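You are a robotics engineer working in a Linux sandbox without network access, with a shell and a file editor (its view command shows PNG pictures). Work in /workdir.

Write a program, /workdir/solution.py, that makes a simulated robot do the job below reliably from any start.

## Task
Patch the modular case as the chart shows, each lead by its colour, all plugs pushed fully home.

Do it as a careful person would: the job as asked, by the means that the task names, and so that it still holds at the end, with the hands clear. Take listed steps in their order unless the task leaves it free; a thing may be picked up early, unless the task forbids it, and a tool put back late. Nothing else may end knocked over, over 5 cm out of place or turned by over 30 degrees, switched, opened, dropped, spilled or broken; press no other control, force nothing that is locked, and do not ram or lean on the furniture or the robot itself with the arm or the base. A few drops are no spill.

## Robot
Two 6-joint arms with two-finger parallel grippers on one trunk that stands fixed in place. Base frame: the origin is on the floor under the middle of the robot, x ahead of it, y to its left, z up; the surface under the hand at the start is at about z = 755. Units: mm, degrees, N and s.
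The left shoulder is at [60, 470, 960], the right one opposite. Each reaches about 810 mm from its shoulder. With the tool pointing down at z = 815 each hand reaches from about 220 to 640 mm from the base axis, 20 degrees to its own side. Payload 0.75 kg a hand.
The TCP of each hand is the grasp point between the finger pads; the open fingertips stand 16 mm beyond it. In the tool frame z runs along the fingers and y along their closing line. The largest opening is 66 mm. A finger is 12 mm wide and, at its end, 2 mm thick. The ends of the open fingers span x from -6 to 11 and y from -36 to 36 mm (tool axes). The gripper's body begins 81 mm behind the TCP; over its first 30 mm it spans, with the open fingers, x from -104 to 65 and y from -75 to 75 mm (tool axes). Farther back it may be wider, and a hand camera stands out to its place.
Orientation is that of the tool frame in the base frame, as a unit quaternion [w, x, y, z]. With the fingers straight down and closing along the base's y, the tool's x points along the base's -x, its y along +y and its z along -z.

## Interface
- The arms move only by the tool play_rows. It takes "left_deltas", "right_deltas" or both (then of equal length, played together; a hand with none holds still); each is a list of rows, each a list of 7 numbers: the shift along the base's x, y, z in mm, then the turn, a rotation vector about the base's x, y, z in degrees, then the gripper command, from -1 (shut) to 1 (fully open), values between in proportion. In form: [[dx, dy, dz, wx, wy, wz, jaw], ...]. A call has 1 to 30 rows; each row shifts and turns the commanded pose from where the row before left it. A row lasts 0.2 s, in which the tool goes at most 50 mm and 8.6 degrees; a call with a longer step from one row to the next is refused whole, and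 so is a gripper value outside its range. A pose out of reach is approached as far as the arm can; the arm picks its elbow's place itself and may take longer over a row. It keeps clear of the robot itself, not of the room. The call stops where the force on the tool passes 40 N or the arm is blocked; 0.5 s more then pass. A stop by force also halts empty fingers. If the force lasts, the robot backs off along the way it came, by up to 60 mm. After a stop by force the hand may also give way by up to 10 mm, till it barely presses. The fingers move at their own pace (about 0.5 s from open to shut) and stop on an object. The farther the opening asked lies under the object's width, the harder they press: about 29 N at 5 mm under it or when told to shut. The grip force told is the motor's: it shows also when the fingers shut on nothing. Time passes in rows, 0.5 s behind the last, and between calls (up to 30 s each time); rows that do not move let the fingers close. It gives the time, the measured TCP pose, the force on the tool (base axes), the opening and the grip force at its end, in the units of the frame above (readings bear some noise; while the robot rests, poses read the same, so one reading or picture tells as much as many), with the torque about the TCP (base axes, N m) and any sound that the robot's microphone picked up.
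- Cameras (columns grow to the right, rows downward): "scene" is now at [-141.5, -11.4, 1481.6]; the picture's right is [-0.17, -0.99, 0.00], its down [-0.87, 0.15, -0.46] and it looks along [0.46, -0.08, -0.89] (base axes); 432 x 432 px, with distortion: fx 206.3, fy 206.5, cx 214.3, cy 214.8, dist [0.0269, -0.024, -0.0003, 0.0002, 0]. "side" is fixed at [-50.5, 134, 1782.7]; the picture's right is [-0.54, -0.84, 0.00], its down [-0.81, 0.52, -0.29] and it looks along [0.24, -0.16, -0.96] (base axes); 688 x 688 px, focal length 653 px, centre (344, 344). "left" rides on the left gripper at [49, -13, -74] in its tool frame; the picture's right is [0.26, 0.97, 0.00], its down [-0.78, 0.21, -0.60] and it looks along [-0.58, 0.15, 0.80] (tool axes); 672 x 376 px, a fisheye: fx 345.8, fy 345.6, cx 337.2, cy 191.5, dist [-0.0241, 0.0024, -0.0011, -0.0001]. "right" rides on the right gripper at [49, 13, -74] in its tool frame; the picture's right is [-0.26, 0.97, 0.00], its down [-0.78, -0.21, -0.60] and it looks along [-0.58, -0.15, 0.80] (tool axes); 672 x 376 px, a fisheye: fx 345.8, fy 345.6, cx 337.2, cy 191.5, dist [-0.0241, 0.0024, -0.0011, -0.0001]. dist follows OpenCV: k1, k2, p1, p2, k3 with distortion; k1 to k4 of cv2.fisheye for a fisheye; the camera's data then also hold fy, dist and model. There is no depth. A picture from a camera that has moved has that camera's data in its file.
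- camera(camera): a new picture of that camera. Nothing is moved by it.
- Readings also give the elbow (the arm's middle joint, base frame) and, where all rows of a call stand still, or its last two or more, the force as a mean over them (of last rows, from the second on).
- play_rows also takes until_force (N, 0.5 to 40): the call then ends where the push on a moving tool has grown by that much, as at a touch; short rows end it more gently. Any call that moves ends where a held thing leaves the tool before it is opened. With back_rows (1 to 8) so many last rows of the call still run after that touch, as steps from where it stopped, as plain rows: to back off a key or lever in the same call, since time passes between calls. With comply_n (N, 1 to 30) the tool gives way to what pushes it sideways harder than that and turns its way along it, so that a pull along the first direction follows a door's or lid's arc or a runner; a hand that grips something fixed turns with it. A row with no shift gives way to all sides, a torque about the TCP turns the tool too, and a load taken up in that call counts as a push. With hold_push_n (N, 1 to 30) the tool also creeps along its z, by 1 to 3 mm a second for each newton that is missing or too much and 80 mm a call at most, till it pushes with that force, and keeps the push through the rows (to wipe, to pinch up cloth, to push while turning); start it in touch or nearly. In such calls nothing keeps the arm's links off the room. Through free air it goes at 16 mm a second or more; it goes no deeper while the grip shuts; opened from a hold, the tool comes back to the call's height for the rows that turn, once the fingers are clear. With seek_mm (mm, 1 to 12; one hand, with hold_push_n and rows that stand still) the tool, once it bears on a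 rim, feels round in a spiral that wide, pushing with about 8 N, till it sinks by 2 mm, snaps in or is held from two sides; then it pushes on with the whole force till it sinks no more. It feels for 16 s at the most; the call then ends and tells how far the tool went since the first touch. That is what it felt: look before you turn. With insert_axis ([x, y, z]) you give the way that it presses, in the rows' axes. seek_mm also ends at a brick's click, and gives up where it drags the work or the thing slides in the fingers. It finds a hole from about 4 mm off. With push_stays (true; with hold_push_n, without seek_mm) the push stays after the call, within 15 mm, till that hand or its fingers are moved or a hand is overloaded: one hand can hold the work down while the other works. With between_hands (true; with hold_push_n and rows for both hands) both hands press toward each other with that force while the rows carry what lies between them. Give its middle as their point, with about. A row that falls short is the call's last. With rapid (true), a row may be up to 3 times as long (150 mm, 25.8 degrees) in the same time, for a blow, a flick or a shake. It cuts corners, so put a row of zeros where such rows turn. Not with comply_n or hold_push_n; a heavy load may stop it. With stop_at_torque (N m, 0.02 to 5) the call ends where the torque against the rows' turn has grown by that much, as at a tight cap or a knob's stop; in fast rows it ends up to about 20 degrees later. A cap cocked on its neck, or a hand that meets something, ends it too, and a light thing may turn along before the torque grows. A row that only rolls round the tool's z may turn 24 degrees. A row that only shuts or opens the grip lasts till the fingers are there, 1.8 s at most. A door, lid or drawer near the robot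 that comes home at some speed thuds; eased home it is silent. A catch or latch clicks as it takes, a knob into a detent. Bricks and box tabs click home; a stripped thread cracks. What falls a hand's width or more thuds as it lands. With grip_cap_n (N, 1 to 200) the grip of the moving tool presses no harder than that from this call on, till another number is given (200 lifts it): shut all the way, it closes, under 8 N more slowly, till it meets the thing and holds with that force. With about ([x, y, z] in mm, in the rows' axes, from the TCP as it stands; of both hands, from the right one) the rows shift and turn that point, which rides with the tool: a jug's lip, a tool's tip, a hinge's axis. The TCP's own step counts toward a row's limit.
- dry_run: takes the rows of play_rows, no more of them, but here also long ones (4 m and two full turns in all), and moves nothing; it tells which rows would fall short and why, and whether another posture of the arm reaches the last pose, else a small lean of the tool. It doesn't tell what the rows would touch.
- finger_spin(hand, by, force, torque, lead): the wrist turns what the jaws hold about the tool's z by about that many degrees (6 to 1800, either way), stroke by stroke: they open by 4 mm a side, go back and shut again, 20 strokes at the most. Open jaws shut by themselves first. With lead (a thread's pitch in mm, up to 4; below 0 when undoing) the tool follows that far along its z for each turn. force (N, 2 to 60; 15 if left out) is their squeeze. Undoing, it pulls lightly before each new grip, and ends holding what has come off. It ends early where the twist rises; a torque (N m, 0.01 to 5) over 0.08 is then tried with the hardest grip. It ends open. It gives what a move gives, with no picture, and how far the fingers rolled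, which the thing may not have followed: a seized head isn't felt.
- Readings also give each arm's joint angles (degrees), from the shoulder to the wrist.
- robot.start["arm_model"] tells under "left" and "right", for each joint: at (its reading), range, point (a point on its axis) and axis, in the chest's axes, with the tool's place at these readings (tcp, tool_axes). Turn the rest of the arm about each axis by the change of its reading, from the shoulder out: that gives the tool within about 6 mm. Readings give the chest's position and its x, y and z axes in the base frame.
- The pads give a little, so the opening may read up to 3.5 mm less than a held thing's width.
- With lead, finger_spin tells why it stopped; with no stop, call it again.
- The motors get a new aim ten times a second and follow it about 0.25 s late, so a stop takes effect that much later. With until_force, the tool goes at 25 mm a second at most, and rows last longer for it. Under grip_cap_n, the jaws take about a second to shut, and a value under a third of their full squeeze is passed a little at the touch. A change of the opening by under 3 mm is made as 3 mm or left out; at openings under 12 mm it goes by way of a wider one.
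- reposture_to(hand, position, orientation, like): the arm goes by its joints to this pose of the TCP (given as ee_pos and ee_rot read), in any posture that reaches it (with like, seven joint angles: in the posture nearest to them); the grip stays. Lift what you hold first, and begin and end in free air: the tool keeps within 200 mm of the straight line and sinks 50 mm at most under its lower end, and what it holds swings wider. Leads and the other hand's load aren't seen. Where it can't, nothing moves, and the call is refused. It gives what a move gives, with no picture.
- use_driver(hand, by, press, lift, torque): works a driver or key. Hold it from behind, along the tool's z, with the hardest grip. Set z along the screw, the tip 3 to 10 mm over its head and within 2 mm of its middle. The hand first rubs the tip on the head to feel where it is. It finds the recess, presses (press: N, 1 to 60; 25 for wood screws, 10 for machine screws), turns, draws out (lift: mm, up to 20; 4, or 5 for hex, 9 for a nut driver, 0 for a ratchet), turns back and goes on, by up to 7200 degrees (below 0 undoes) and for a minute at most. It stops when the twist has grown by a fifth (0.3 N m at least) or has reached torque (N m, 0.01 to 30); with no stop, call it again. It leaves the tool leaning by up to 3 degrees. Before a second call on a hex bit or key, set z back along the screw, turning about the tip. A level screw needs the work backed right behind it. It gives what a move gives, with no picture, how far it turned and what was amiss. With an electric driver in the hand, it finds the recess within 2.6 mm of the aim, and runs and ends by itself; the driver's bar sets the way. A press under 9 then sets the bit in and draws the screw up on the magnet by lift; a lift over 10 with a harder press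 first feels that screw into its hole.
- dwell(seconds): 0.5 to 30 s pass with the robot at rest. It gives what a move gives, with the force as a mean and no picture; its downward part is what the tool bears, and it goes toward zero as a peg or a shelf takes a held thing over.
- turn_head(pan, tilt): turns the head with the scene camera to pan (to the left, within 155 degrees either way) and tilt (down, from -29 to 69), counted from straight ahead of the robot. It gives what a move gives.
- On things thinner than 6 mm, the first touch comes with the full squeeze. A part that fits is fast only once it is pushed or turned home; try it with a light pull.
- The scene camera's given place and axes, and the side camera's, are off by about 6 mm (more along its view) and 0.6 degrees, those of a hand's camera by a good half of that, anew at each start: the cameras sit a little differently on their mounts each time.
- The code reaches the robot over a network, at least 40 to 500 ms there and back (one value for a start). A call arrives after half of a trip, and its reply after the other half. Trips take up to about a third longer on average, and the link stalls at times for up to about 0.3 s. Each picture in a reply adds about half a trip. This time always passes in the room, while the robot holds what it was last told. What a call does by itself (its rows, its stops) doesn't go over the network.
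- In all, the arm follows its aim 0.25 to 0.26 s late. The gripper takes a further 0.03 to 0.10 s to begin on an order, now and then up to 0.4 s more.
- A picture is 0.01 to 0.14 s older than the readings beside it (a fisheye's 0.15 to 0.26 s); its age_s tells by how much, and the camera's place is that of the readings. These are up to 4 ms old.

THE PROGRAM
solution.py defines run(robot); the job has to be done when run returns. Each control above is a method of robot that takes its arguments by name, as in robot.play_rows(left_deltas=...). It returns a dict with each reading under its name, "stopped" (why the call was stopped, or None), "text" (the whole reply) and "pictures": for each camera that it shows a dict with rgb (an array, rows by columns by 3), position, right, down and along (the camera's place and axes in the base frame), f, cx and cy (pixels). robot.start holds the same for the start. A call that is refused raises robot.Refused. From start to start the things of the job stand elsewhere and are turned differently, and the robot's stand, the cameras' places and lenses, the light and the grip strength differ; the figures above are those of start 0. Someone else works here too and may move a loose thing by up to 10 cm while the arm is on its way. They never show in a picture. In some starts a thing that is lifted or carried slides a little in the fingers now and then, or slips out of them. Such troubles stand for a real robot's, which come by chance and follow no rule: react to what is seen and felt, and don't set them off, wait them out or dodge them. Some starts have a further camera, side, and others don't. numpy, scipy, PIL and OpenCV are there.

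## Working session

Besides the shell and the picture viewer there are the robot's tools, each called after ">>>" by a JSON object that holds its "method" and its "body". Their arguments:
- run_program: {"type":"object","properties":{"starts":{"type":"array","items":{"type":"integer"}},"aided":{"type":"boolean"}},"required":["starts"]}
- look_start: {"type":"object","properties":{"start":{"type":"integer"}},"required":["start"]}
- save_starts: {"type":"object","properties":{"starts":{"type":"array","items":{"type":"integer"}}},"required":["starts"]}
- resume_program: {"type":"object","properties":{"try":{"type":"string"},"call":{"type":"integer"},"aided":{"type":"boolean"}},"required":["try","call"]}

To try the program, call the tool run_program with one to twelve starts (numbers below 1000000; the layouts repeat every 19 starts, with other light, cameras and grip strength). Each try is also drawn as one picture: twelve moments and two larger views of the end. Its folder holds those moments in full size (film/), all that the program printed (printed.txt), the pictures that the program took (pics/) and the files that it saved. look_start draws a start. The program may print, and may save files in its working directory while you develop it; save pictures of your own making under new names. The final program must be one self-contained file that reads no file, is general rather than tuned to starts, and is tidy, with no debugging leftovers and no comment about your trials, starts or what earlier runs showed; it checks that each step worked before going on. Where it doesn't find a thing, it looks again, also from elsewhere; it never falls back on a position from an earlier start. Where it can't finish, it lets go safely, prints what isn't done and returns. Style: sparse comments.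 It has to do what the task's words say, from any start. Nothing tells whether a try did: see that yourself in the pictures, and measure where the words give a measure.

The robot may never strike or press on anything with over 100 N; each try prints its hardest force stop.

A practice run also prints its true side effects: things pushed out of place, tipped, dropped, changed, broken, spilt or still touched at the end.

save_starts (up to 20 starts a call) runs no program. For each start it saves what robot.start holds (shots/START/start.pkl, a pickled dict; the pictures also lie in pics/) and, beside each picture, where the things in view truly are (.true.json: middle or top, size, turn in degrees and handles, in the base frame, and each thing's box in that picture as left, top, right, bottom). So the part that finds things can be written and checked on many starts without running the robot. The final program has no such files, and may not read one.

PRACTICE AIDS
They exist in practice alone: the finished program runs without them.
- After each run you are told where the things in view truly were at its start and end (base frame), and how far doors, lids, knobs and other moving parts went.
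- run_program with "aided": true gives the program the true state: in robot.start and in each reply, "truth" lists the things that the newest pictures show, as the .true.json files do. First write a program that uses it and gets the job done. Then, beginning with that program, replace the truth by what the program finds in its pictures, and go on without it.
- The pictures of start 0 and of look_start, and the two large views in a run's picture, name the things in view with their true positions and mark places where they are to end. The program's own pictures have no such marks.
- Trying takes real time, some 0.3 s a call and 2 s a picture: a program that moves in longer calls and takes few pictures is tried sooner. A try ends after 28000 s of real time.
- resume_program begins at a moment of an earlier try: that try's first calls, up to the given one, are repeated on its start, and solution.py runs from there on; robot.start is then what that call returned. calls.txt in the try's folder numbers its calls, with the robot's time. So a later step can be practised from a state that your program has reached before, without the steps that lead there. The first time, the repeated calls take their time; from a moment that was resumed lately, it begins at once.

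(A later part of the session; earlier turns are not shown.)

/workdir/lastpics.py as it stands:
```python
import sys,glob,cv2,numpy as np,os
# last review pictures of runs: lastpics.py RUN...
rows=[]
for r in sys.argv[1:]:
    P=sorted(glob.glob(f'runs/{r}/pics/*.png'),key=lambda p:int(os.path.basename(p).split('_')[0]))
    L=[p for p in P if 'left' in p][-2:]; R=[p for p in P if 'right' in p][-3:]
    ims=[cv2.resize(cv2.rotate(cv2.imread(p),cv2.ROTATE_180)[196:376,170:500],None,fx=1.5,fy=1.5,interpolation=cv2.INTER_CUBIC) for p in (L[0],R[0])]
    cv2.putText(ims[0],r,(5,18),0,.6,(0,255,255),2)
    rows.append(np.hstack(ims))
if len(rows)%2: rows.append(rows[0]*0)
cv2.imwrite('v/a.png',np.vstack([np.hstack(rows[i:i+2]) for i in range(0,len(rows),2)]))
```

View /workdir/v/a.png

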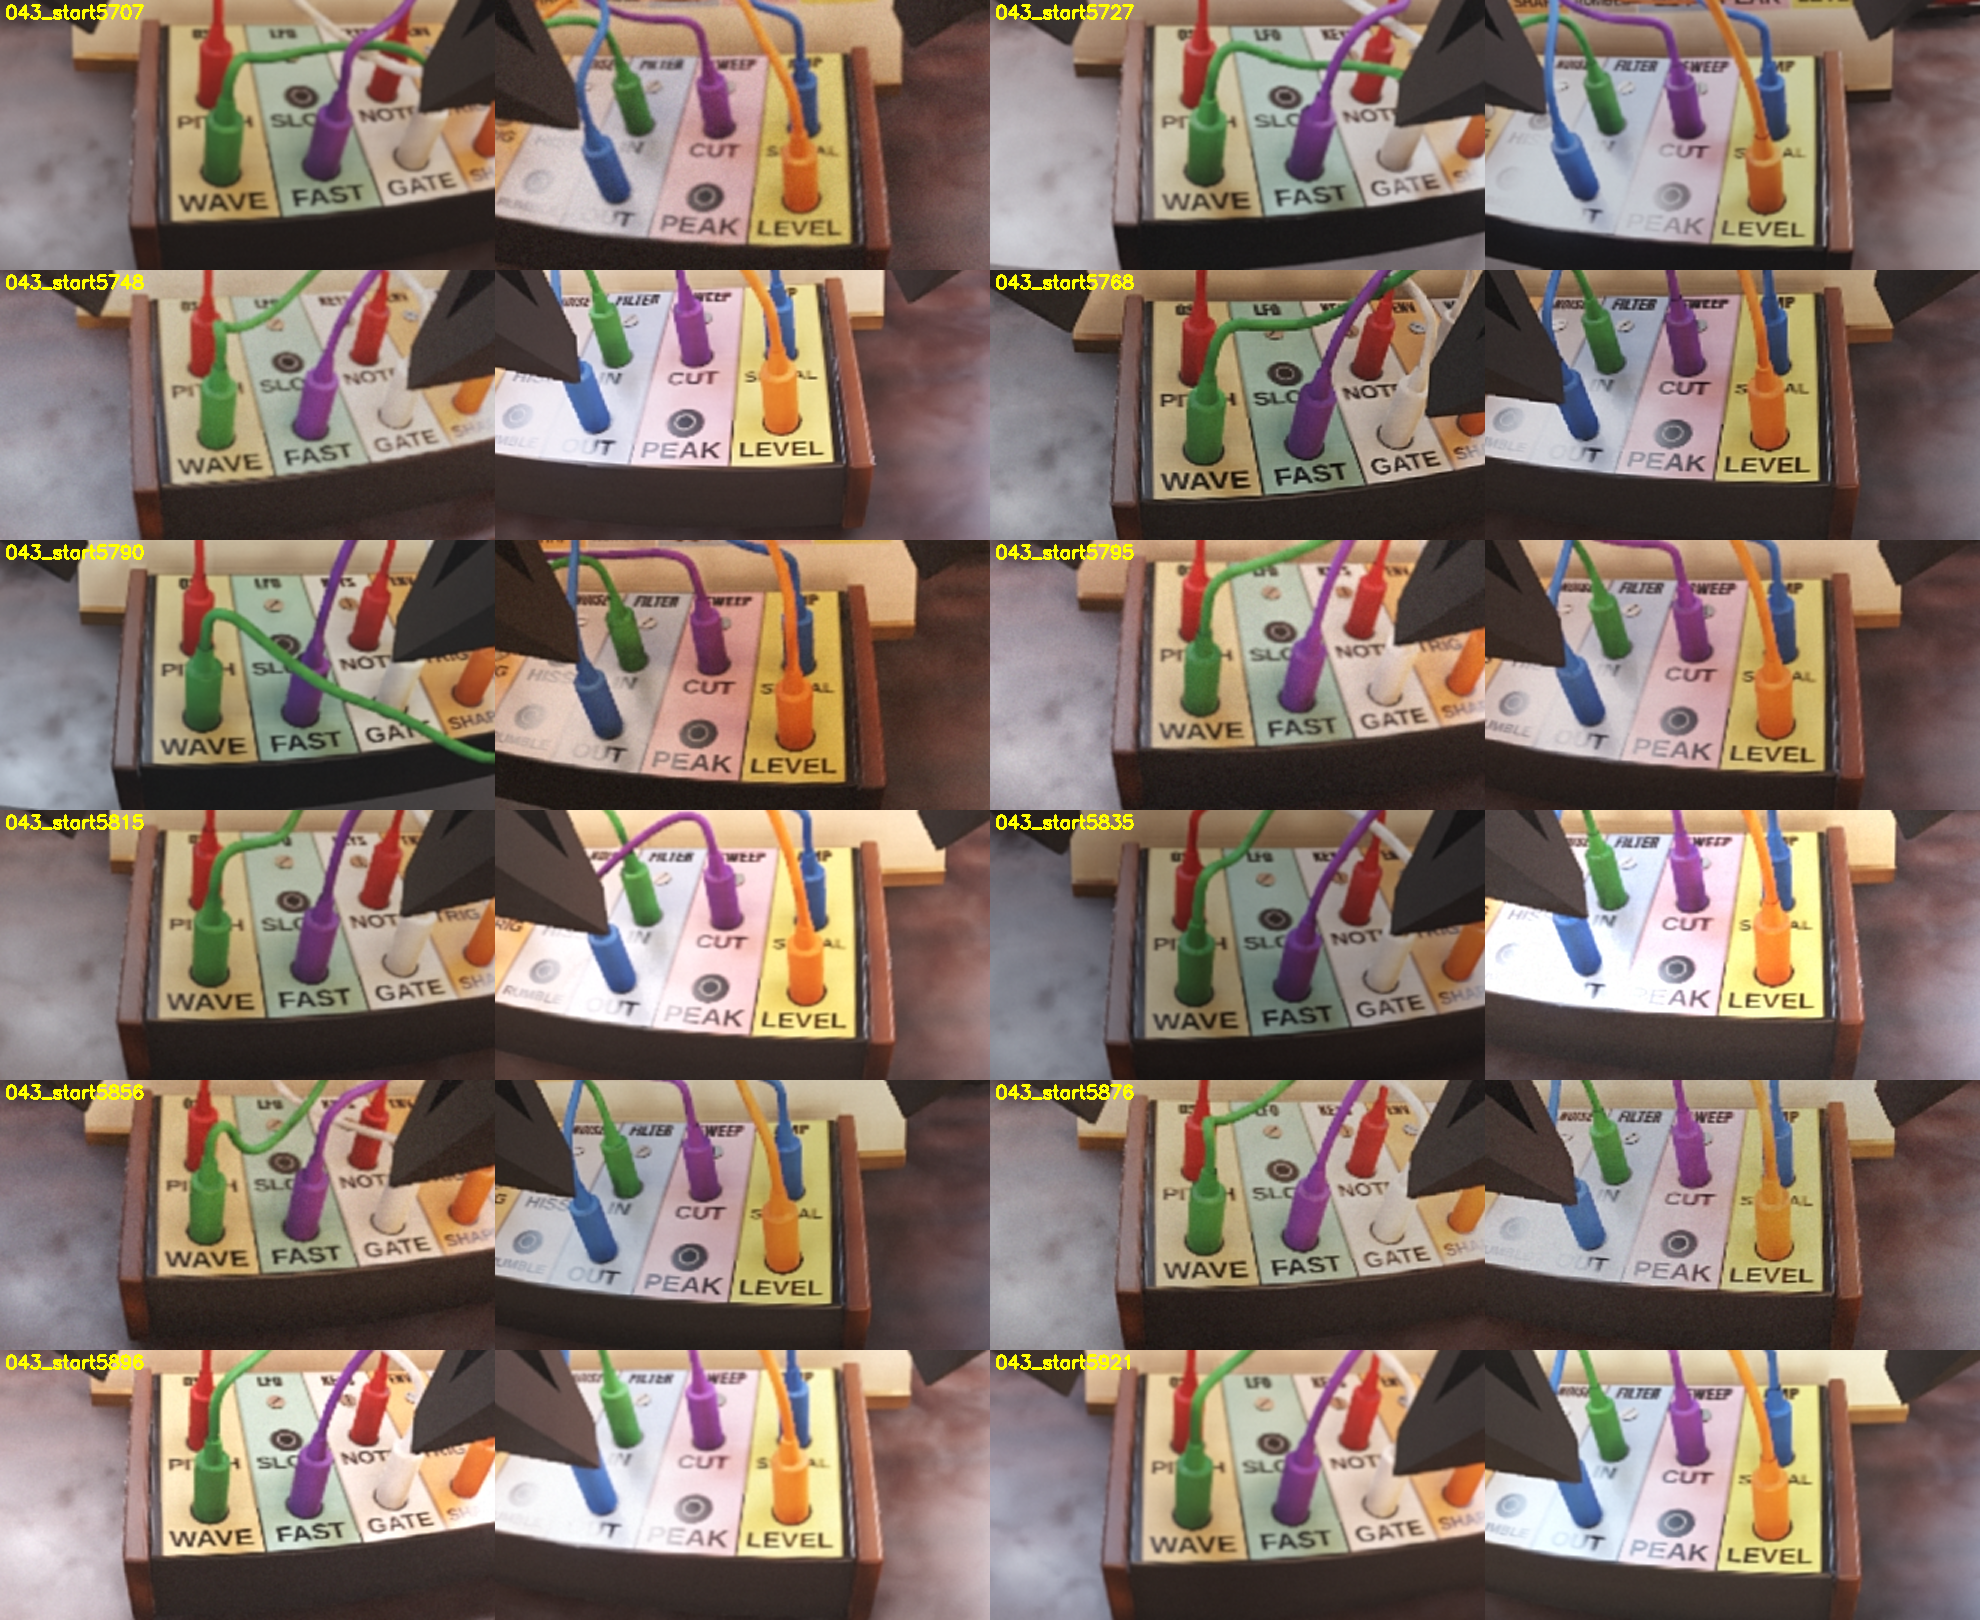

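>>> {"method": "run_program", "body": {"starts": [6083,6108,6131,6152,6172,6192,6212]}}

```text
start 6083: the program ran to its end; ended at 1364 s after 934 calls; force stops 5, the hardest at 46 N; side effects: none; picture: runs/044_start6083/film.png
truly, at the start (base frame, mm): red modular lead middle [330.0, 329.0, 758.0]; red modular plug middle [314.0, 222.0, 762.0], turned 54.0 degrees; red modular plug middle [350.0, 223.0, 762.0], turned 173.0 degrees; white modular lead middle [318.0, -441.0, 758.0]; white modular plug middle [317.0, -334.0, 762.0], turned 147.0 degrees; white modular plug middle [352.0, -339.0, 762.0], turned 18.0 degrees; green modular lead middle [422.0, 334.0, 758.0]; green modular plug middle [395.0, 229.0, 762.0], turned 8.0 degrees; green modular plug middle [431.0, 226.0, 762.0], turned 161.0 degrees; blue modular lead middle [401.0, -437.0, 758.0]; blue modular plug middle [390.0, -330.0, 762.0], turned 159.0 degrees; blue modular plug middle [426.0, -333.0, 762.0], turned 19.0 degrees; orange modular lead middle [484.0, 315.0, 758.0]; orange modular plug middle [466.0, 209.0, 762.0], turned 12.0 degrees; orange modular plug middle [502.0, 208.0, 762.0], turned 173.0 degrees; purple modular lead middle [484.0, -417.0, 758.0]
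truly, at the end (base frame, mm): red modular lead middle [431.0, 40.0, 873.0]; red modular plug middle [379.0, 90.0, 812.0], turned 148.0 degrees; red modular plug middle [379.0, 10.0, 812.0], turned -176.0 degrees; white modular lead middle [398.0, 13.0, 887.0]; white modular plug middle [337.0, 10.0, 812.0], turned -95.0 degrees; white modular plug middle [379.0, -30.0, 812.0], turned 45.0 degrees; green modular lead middle [388.0, -3.0, 882.0]; green modular plug middle [337.0, 90.0, 812.0], turned 170.0 degrees; green modular plug middle [379.0, -110.0, 812.0], turned -146.0 degrees; blue modular lead middle [399.0, -124.0, 884.0]; blue modular plug middle [379.0, -190.0, 812.0], turned 63.0 degrees; blue modular plug middle [337.0, -110.0, 812.0], turned -33.0 degrees; orange modular lead middle [364.0, -111.0, 895.0]; orange modular plug middle [337.0, -190.0, 812.0], turned -86.0 degrees; orange modular plug middle [337.0, -30.0, 812.0], turned 175.0 degrees; purple modular lead middle [385.0, -43.0, 884.0]
Patched and seen to be home: green, purple, white, orange, blue, red.

start 6108: the program ran to its end; ended at 1083 s after 882 calls; force stops 0; side effects: none; picture: runs/044_start6108/film.png
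truly, at the start (base frame, mm): red modular lead middle [291.0, 331.0, 758.0]; red modular plug middle [258.0, 229.0, 762.0], turned 45.0 degrees; red modular plug middle [293.0, 223.0, 762.0], turned 163.0 degrees; white modular lead middle [287.0, -377.0, 758.0]; white modular plug middle [258.0, -273.0, 762.0], turned 152.0 degrees; white modular plug middle [294.0, -270.0, 762.0], turned 45.0 degrees; green modular lead middle [363.0, 306.0, 758.0]; green modular plug middle [344.0, 200.0, 762.0], turned 12.0 degrees; green modular plug middle [380.0, 199.0, 762.0], turned 166.0 degrees; blue modular lead middle [353.0, -422.0, 758.0]; blue modular plug middle [340.0, -315.0, 762.0], turned 162.0 degrees; blue modular plug middle [376.0, -317.0, 762.0], turned 52.0 degrees; orange modular lead middle [434.0, 315.0, 758.0]; orange modular plug middle [416.0, 209.0, 762.0], turned 12.0 degrees; orange modular plug middle [452.0, 208.0, 762.0], turned 173.0 degrees; purple modular lead middle [434.0, -417.0, 758.0]
truly, at the end (base frame, mm): red modular lead middle [361.0, 52.0, 874.0]; red modular plug middle [307.0, 99.0, 812.0], turned 156.0 degrees; red modular plug middle [310.0, 19.0, 812.0], turned -177.0 degrees; white modular lead middle [316.0, 22.0, 901.0]; white modular plug middle [268.0, 17.0, 812.0], turned -111.0 degrees; white modular plug middle [312.0, -21.0, 812.0], turned 47.0 degrees; green modular lead middle [293.0, 0.0, 885.0]; green modular plug middle [316.0, -101.0, 812.0], turned -62.0 degrees; green modular plug middle [265.0, 97.0, 812.0], turned 133.0 degrees; blue modular lead middle [343.0, -116.0, 869.0]; blue modular plug middle [319.0, -181.0, 812.0], turned 59.0 degrees; blue modular plug middle [274.0, -103.0, 812.0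], turned -19.0 degrees; orange modular lead middle [312.0, -111.0, 885.0]; orange modular plug middle [270.0, -23.0, 812.0], turned 180.0 degrees; orange modular plug middle [277.0, -182.0, 812.0], turned 164.0 degrees; purple modular lead middle [318.0, -32.0, 881.0]
white lead: the pin did not go into its jack
Patched and seen to be home: green, purple, white, orange, blue, red.

start 6131: the program ran to its end; ended at 1200 s after 1013 calls; force stops 4, the hardest at 40 N; side effects: none; picture: runs/044_start6131/film.png
truly, at the start (base frame, mm): red modular lead middle [326.0, 296.0, 758.0]; red modular plug middle [319.0, 188.0, 762.0], turned 59.0 degrees; red modular plug middle [355.0, 192.0, 762.0], turned 177.0 degrees; white modular lead middle [338.0, -476.0, 758.0]; white modular plug middle [311.0, -372.0, 762.0], turned 151.0 degrees; white modular plug middle [347.0, -369.0, 762.0], turned 44.0 degrees; green modular lead middle [410.0, 247.0, 758.0]; green modular plug middle [392.0, 140.0, 762.0], turned 11.0 degrees; green modular plug middle [428.0, 140.0, 762.0], turned 167.0 degrees; blue modular lead middle [404.0, -453.0, 758.0]; blue modular plug middle [391.0, -346.0, 762.0], turned 162.0 degrees; blue modular plug middle [427.0, -348.0, 762.0], turned 52.0 degrees; orange modular lead middle [484.0, 265.0, 758.0]; orange modular plug middle [466.0, 159.0, 762.0], turned 12.0 degrees; orange modular plug middle [502.0, 158.0, 762.0], turned 173.0 degrees; purple modular lead middle [484.0, -467.0, 758.0]
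truly, at the end (base frame, mm): red modular lead middle [399.0, -15.0, 902.0]; red modular plug middle [366.0, -45.0, 812.0], turned -74.0 degrees; red modular plug middle [362.0, 35.0, 812.0], turned 137.0 degrees; white modular lead middle [366.0, -23.0, 885.0]; white modular plug middle [367.0, -85.0, 812.0], turned 73.0 degrees; white modular plug middle [323.0, -47.0, 812.0], turned 0.0 degrees; green modular lead middle [328.0, -75.0, 861.0]; green modular plug middle [371.0, -165.0, 812.0], turned -19.0 degrees; green modular plug middle [320.0, 33.0, 812.0], turned 137.0 degrees; blue modular lead middle [349.0, -199.0, 911.0]; blue modular plug middle [329.0, -167.0, 812.0], turned -126.0 degrees; blue modular plug middle [375.0, -245.0, 812.0], turned 70.0 degrees; orange modular lead middle [373.0, -169.0, 877.0]; orange modular plug middle [325.0, -87.0, 812.0], turned 177.0 degrees; orange modular plug middle [332.0, -247.0, 812.0], turned 165.0 degrees; purple modular lead middle [351.0, -99.0, 863.0]
red lead: the pin did not go into its jack
red lead: the pin did not go into its jack
red lead: the pin did not go into its jack
orange lead: the panel is not seen where it was
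orange lead: the pin did not go into its jack
Patched and seen to be home: green, purple, white, orange, blue, red.

start 6152: the program ran to its end; ended at 1096 s after 896 calls; force stops 1, the hardest at 40 N; side effects: none; picture: runs/044_start6152/film.png
truly, at the start (base frame, mm): red modular lead middle [338.0, 352.0, 758.0]; red modular plug middle [311.0, 248.0, 762.0], turned 118.0 degrees; red modular plug middle [347.0, 245.0, 762.0], turned 167.0 degrees; white modular lead middle [313.0, -390.0, 758.0]; white modular plug middle [306.0, -282.0, 762.0], turned 150.0 degrees; white modular plug middle [342.0, -286.0, 762.0], turned 21.0 degrees; green modular lead middle [396.0, 386.0, 758.0]; green modular plug middle [389.0, 278.0, 762.0], turned 18.0 degrees; green modular plug middle [424.0, 282.0, 762.0], turned 172.0 degrees; blue modular lead middle [412.0, -368.0, 758.0]; blue modular plug middle [390.0, -263.0, 762.0], turned 164.0 degrees; blue modular plug middle [426.0, -261.0, 762.0], turned 23.0 degrees; orange modular lead middle [484.0, 365.0, 758.0]; orange modular plug middle [466.0, 259.0, 762.0], turned 12.0 degrees; orange modular plug middle [502.0, 258.0, 762.0], turned 173.0 degrees; purple modular lead middle [484.0, -367.0, 758.0]
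truly, at the end (base frame, mm): red modular lead middle [402.0, 89.0, 891.0]; red modular plug middle [358.0, 57.0, 812.0], turned -80.0 degrees; red modular plug middle [358.0, 138.0, 812.0], turned 112.0 degrees; white modular lead middle [376.0, 69.0, 885.0]; white modular plug middle [358.0, 17.0, 812.0], turned 44.0 degrees; white modular plug middle [316.0, 57.0, 812.0], turned 4.0 degrees; green modular lead middle [370.0, 44.0, 879.0]; green modular plug middle [316.0, 137.0, 812.0], turned 169.0 degrees; green modular plug middle [358.0, -62.0, 812.0], turned -166.0 degrees; blue modular lead middle [383.0, -77.0, 871.0]; blue modular plug middle [358.0, -143.0, 812.0], turned 74.0 degrees; blue modular plug middle [316.0, -63.0, 812.0], turned -24.0 degrees; orange modular lead middle [361.0, -67.0, 875.0]; orange modular plug middle [316.0, 17.0, 812.0], turned 179.0 degrees; orange modular plug middle [316.0, -143.0, 812.0], turned 176.0 degrees; purple modular lead middle [366.0, 5.0, 880.0]
Patched and seen to be home: green, purple, white, orange, blue, red.

start 6172: the program ran to its end; ended at 1278 s after 944 calls; force stops 4, the hardest at 50 N; side effects: none; picture: runs/044_start6172/film.png
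truly, at the start (base frame, mm): red modular lead middle [273.0, 252.0, 758.0]; red modular plug middle [268.0, 144.0, 762.0], turned 52.0 degrees; red modular plug middle [303.0, 148.0, 762.0], turned 178.0 degrees; white modular lead middle [283.0, -457.0, 758.0]; white modular plug middle [271.0, -350.0, 762.0], turned 153.0 degrees; white modular plug middle [307.0, -352.0, 762.0], turned 24.0 degrees; green modular lead middle [360.0, 247.0, 758.0]; green modular plug middle [342.0, 140.0, 762.0], turned 11.0 degrees; green modular plug middle [378.0, 140.0, 762.0], turned 167.0 degrees; blue modular lead middle [360.0, -446.0, 758.0]; blue modular plug middle [342.0, -340.0, 762.0], turned 165.0 degrees; blue modular plug middle [378.0, -340.0, 762.0], turned 18.0 degrees; orange modular lead middle [434.0, 265.0, 758.0]; orange modular plug middle [416.0, 159.0, 762.0], turned 12.0 degrees; orange modular plug middle [452.0, 158.0, 762.0], turned 173.0 degrees; purple modular lead middle [434.0, -467.0, 758.0]
truly, at the end (base frame, mm): red modular lead middle [361.0, 6.0, 892.0]; red modular plug middle [318.0, -27.0, 812.0], turned -64.0 degrees; red modular plug middle [318.0, 53.0, 812.0], turned 145.0 degrees; white modular lead middle [329.0, -5.0, 877.0]; white modular plug middle [317.0, -67.0, 812.0], turned 72.0 degrees; white modular plug middle [275.0, -26.0, 812.0], turned -2.0 degrees; green modular lead middle [312.0, -44.0, 888.0]; green modular plug middle [317.0, -147.0, 812.0], turned -78.0 degrees; green modular plug middle [276.0, 54.0, 812.0], turned 144.0 degrees; blue modular lead middle [322.0, -162.0, 898.0]; blue modular plug middle [275.0, -146.0, 812.0], turned -173.0 degrees; blue modular plug middle [316.0, -227.0, 812.0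], turned 89.0 degrees; orange modular lead middle [304.0, -155.0, 893.0]; orange modular plug middle [275.0, -66.0, 812.0], turned 111.0 degrees; orange modular plug middle [274.0, -226.0, 812.0], turned 164.0 degrees; purple modular lead middle [296.0, -80.0, 888.0]
purple lead: the pin did not go into its jack
Patched and seen to be home: green, purple, white, orange, blue, red.

start 6192: the program ran to its end; ended at 1122 s after 921 calls; force stops 2, the hardest at 40 N; side effects: none; picture: runs/044_start6192/film.png
truly, at the start (base frame, mm): red modular lead middle [346.0, 189.0, 758.0]; red modular plug middle [309.0, 88.0, 762.0], turned 36.0 degrees; red modular plug middle [344.0, 82.0, 762.0], turned 162.0 degrees; white modular lead middle [335.0, -508.0, 758.0]; white modular plug middle [304.0, -405.0, 762.0], turned 163.0 degrees; white modular plug middle [339.0, -400.0, 762.0], turned 34.0 degrees; green modular lead middle [404.0, 235.0, 758.0]; green modular plug middle [383.0, 129.0, 762.0], turned 11.0 degrees; green modular plug middle [419.0, 128.0, 762.0], turned 165.0 degrees; blue modular lead middle [410.0, -533.0, 758.0]; blue modular plug middle [381.0, -429.0, 762.0], turned 167.0 degrees; blue modular plug middle [417.0, -426.0, 762.0], turned 27.0 degrees; orange modular lead middle [484.0, 215.0, 758.0]; orange modular plug middle [466.0, 109.0, 762.0], turned 13.0 degrees; orange modular plug middle [502.0, 108.0, 762.0], turned 172.0 degrees; purple modular lead middle [484.0, -517.0, 758.0]
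truly, at the end (base frame, mm): red modular lead middle [395.0, -52.0, 901.0]; red modular plug middle [361.0, -88.0, 812.0], turned -65.0 degrees; red modular plug middle [357.0, -8.0, 812.0], turned 138.0 degrees; white modular lead middle [377.0, -75.0, 878.0]; white modular plug middle [319.0, -90.0, 812.0], turned -111.0 degrees; white modular plug middle [363.0, -128.0, 812.0], turned 59.0 degrees; green modular lead middle [369.0, -104.0, 886.0]; green modular plug middle [315.0, -10.0, 812.0], turned 144.0 degrees; green modular plug middle [367.0, -208.0, 812.0], turned -138.0 degrees; blue modular lead middle [393.0, -223.0, 869.0]; blue modular plug middle [371.0, -288.0, 812.0], turned 63.0 degrees; blue modular plug middle [325.0, -210.0, 812.0], turned -45.0 degrees; orange modular lead middle [320.0, -216.0, 905.0]; orange modular plug middle [329.0, -290.0, 812.0], turned -28.0 degrees; orange modular plug middle [321.0, -130.0, 812.0], turned 93.0 degrees; purple modular lead middle [369.0, -140.0, 884.0]
Patched and seen to be home: green, purple, white, orange, blue, red.

start 6212: the program ran to its end; ended at 1171 s after 913 calls; force stops 2, the hardest at 40 N; side effects: none; picture: runs/044_start6212/film.png
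truly, at the start (base frame, mm): red modular lead middle [297.0, 302.0, 758.0]; red modular plug middle [257.0, 202.0, 762.0], turned 131.0 degrees; red modular plug middle [292.0, 194.0, 762.0], turned 159.0 degrees; white modular lead middle [250.0, -403.0, 758.0]; white modular plug middle [251.0, -295.0, 762.0], turned 146.0 degrees; white modular plug middle [286.0, -302.0, 762.0], turned 17.0 degrees; green modular lead middle [360.0, 297.0, 758.0]; green modular plug middle [342.0, 190.0, 762.0], turned 11.0 degrees; green modular plug middle [378.0, 190.0, 762.0], turned 167.0 degrees; blue modular lead middle [347.0, -389.0, 758.0]; blue modular plug middle [334.0, -282.0, 762.0], turned 160.0 degrees; blue modular plug middle [370.0, -283.0, 762.0], turned 20.0 degrees; orange modular lead middle [434.0, 315.0, 758.0]; orange modular plug middle [416.0, 209.0, 762.0], turned 12.0 degrees; orange modular plug middle [452.0, 208.0, 762.0], turned 173.0 degrees; purple modular lead middle [434.0, -417.0, 758.0]
truly, at the end (base frame, mm): red modular lead middle [355.0, 50.0, 901.0]; red modular plug middle [320.0, 19.0, 812.0], turned -64.0 degrees; red modular plug middle [322.0, 99.0, 812.0], turned 156.0 degrees; white modular lead middle [333.0, 26.0, 891.0]; white modular plug middle [278.0, 20.0, 812.0], turned -111.0 degrees; white modular plug middle [320.0, -21.0, 812.0], turned 45.0 degrees; green modular lead middle [313.0, 5.0, 872.0]; green modular plug middle [318.0, -101.0, 812.0], turned -83.0 degrees; green modular plug middle [280.0, 100.0, 812.0], turned 161.0 degrees; blue modular lead middle [341.0, -119.0, 864.0]; blue modular plug middle [316.0, -181.0, 812.0], turned 81.0 degrees; blue modular plug middle [276.0, -100.0, 812.0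], turned -69.0 degrees; orange modular lead middle [282.0, -106.0, 904.0]; orange modular plug middle [274.0, -180.0, 812.0], turned -73.0 degrees; orange modular plug middle [278.0, -20.0, 812.0], turned 103.0 degrees; purple modular lead middle [327.0, -33.0, 876.0]
Patched and seen to be home: green, purple, white, orange, blue, red.
```

```bash
cd /workdir && python3 lastpics.py $(cd runs; ls -d 044_*); md5sum solution.py runs/044_start6131/solution.py runs/043_start5707/solution.py; grep -h "lead:" runs/04[34]_*/printed.txt | sed 's/.*lead: //' | sort | uniq -c; grep -l "pin did not" runs/04[34]_*/printed.txt | wc -l; grep -v -E "^[0-9]+ [0-9.]+ s (camera|play_rows|dwell|dry_run)$" runs/044_start6172/calls.txt | cut -c1-200 | head
```

```text
e4413db2092e76f30438267e782b81d0  solution.py
e4413db2092e76f30438267e782b81d0  runs/044_start6131/solution.py
e4413db2092e76f30438267e782b81d0  runs/043_start5707/solution.py
      1 the panel is not seen where it was
      8 the pin did not go into its jack
5
```

View /workdir/v/a.png

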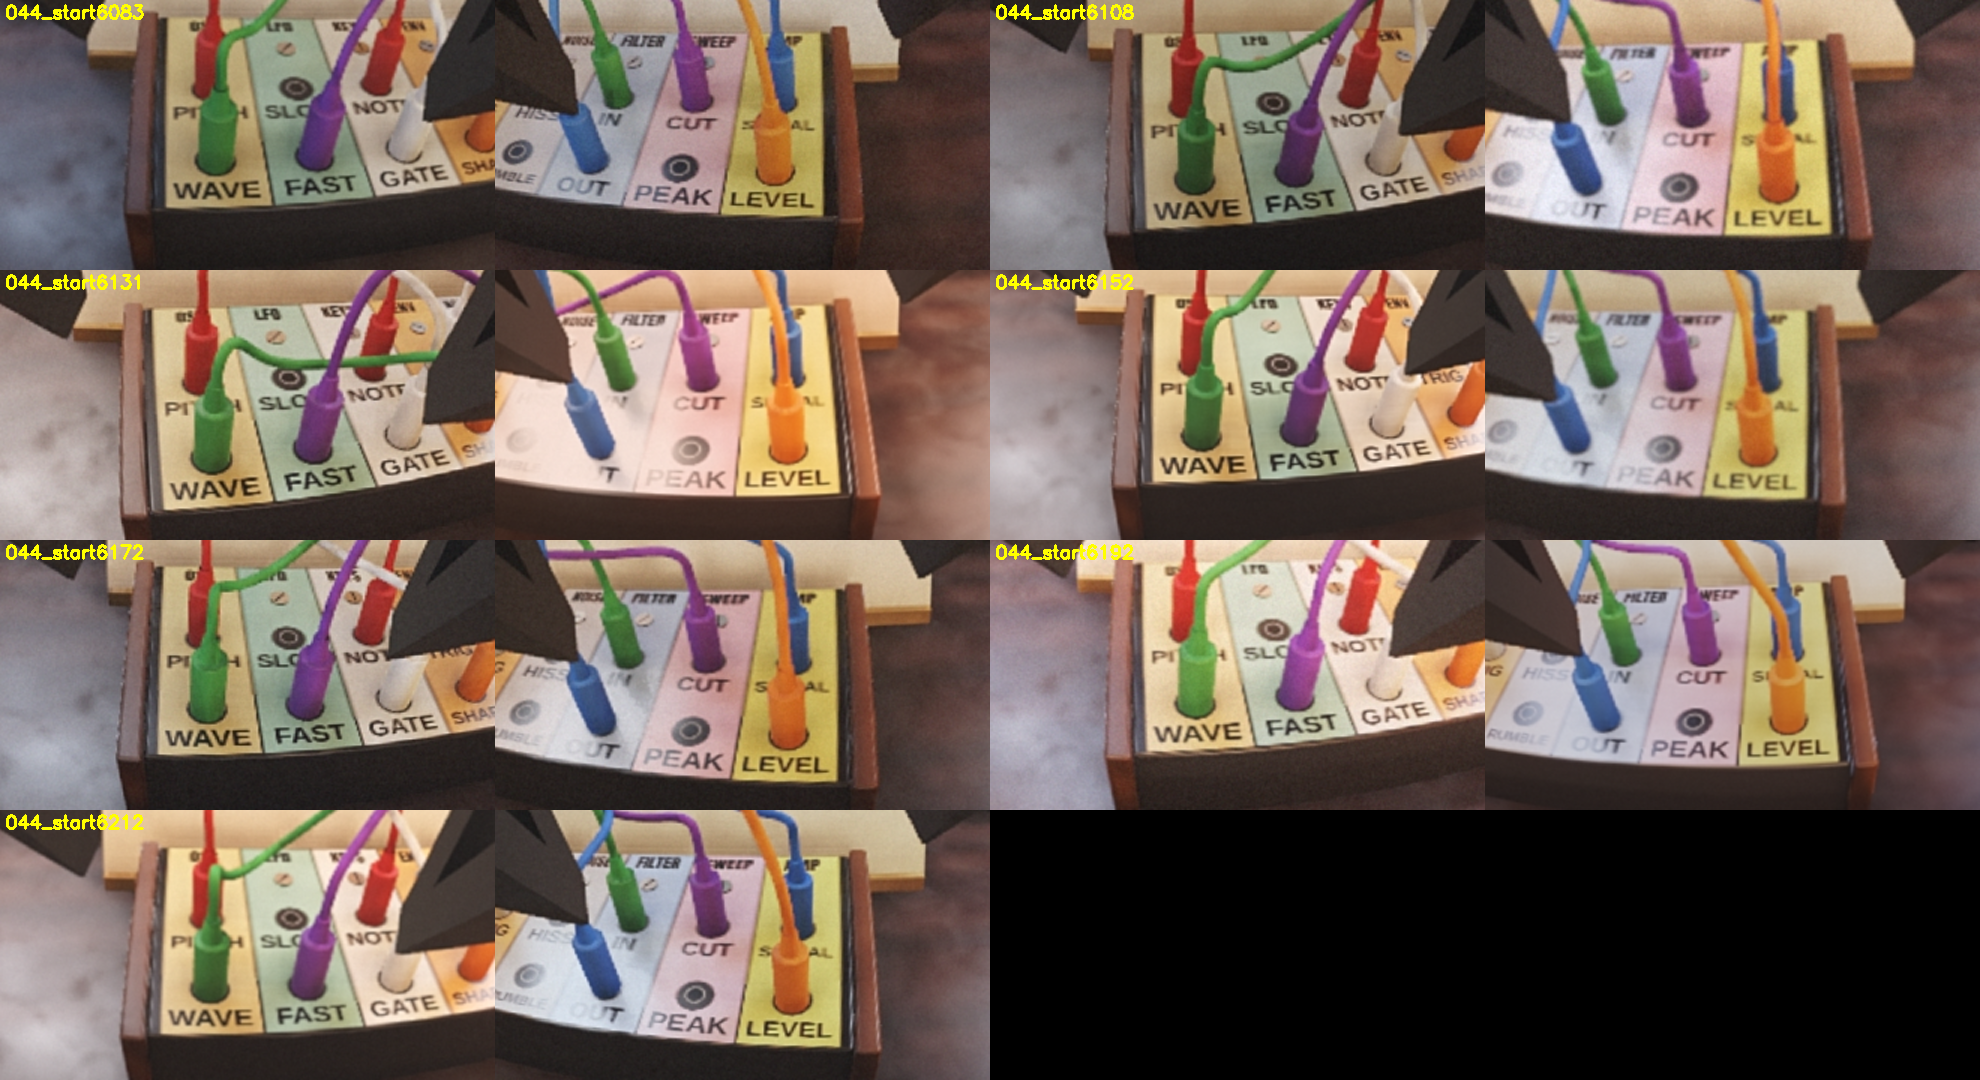

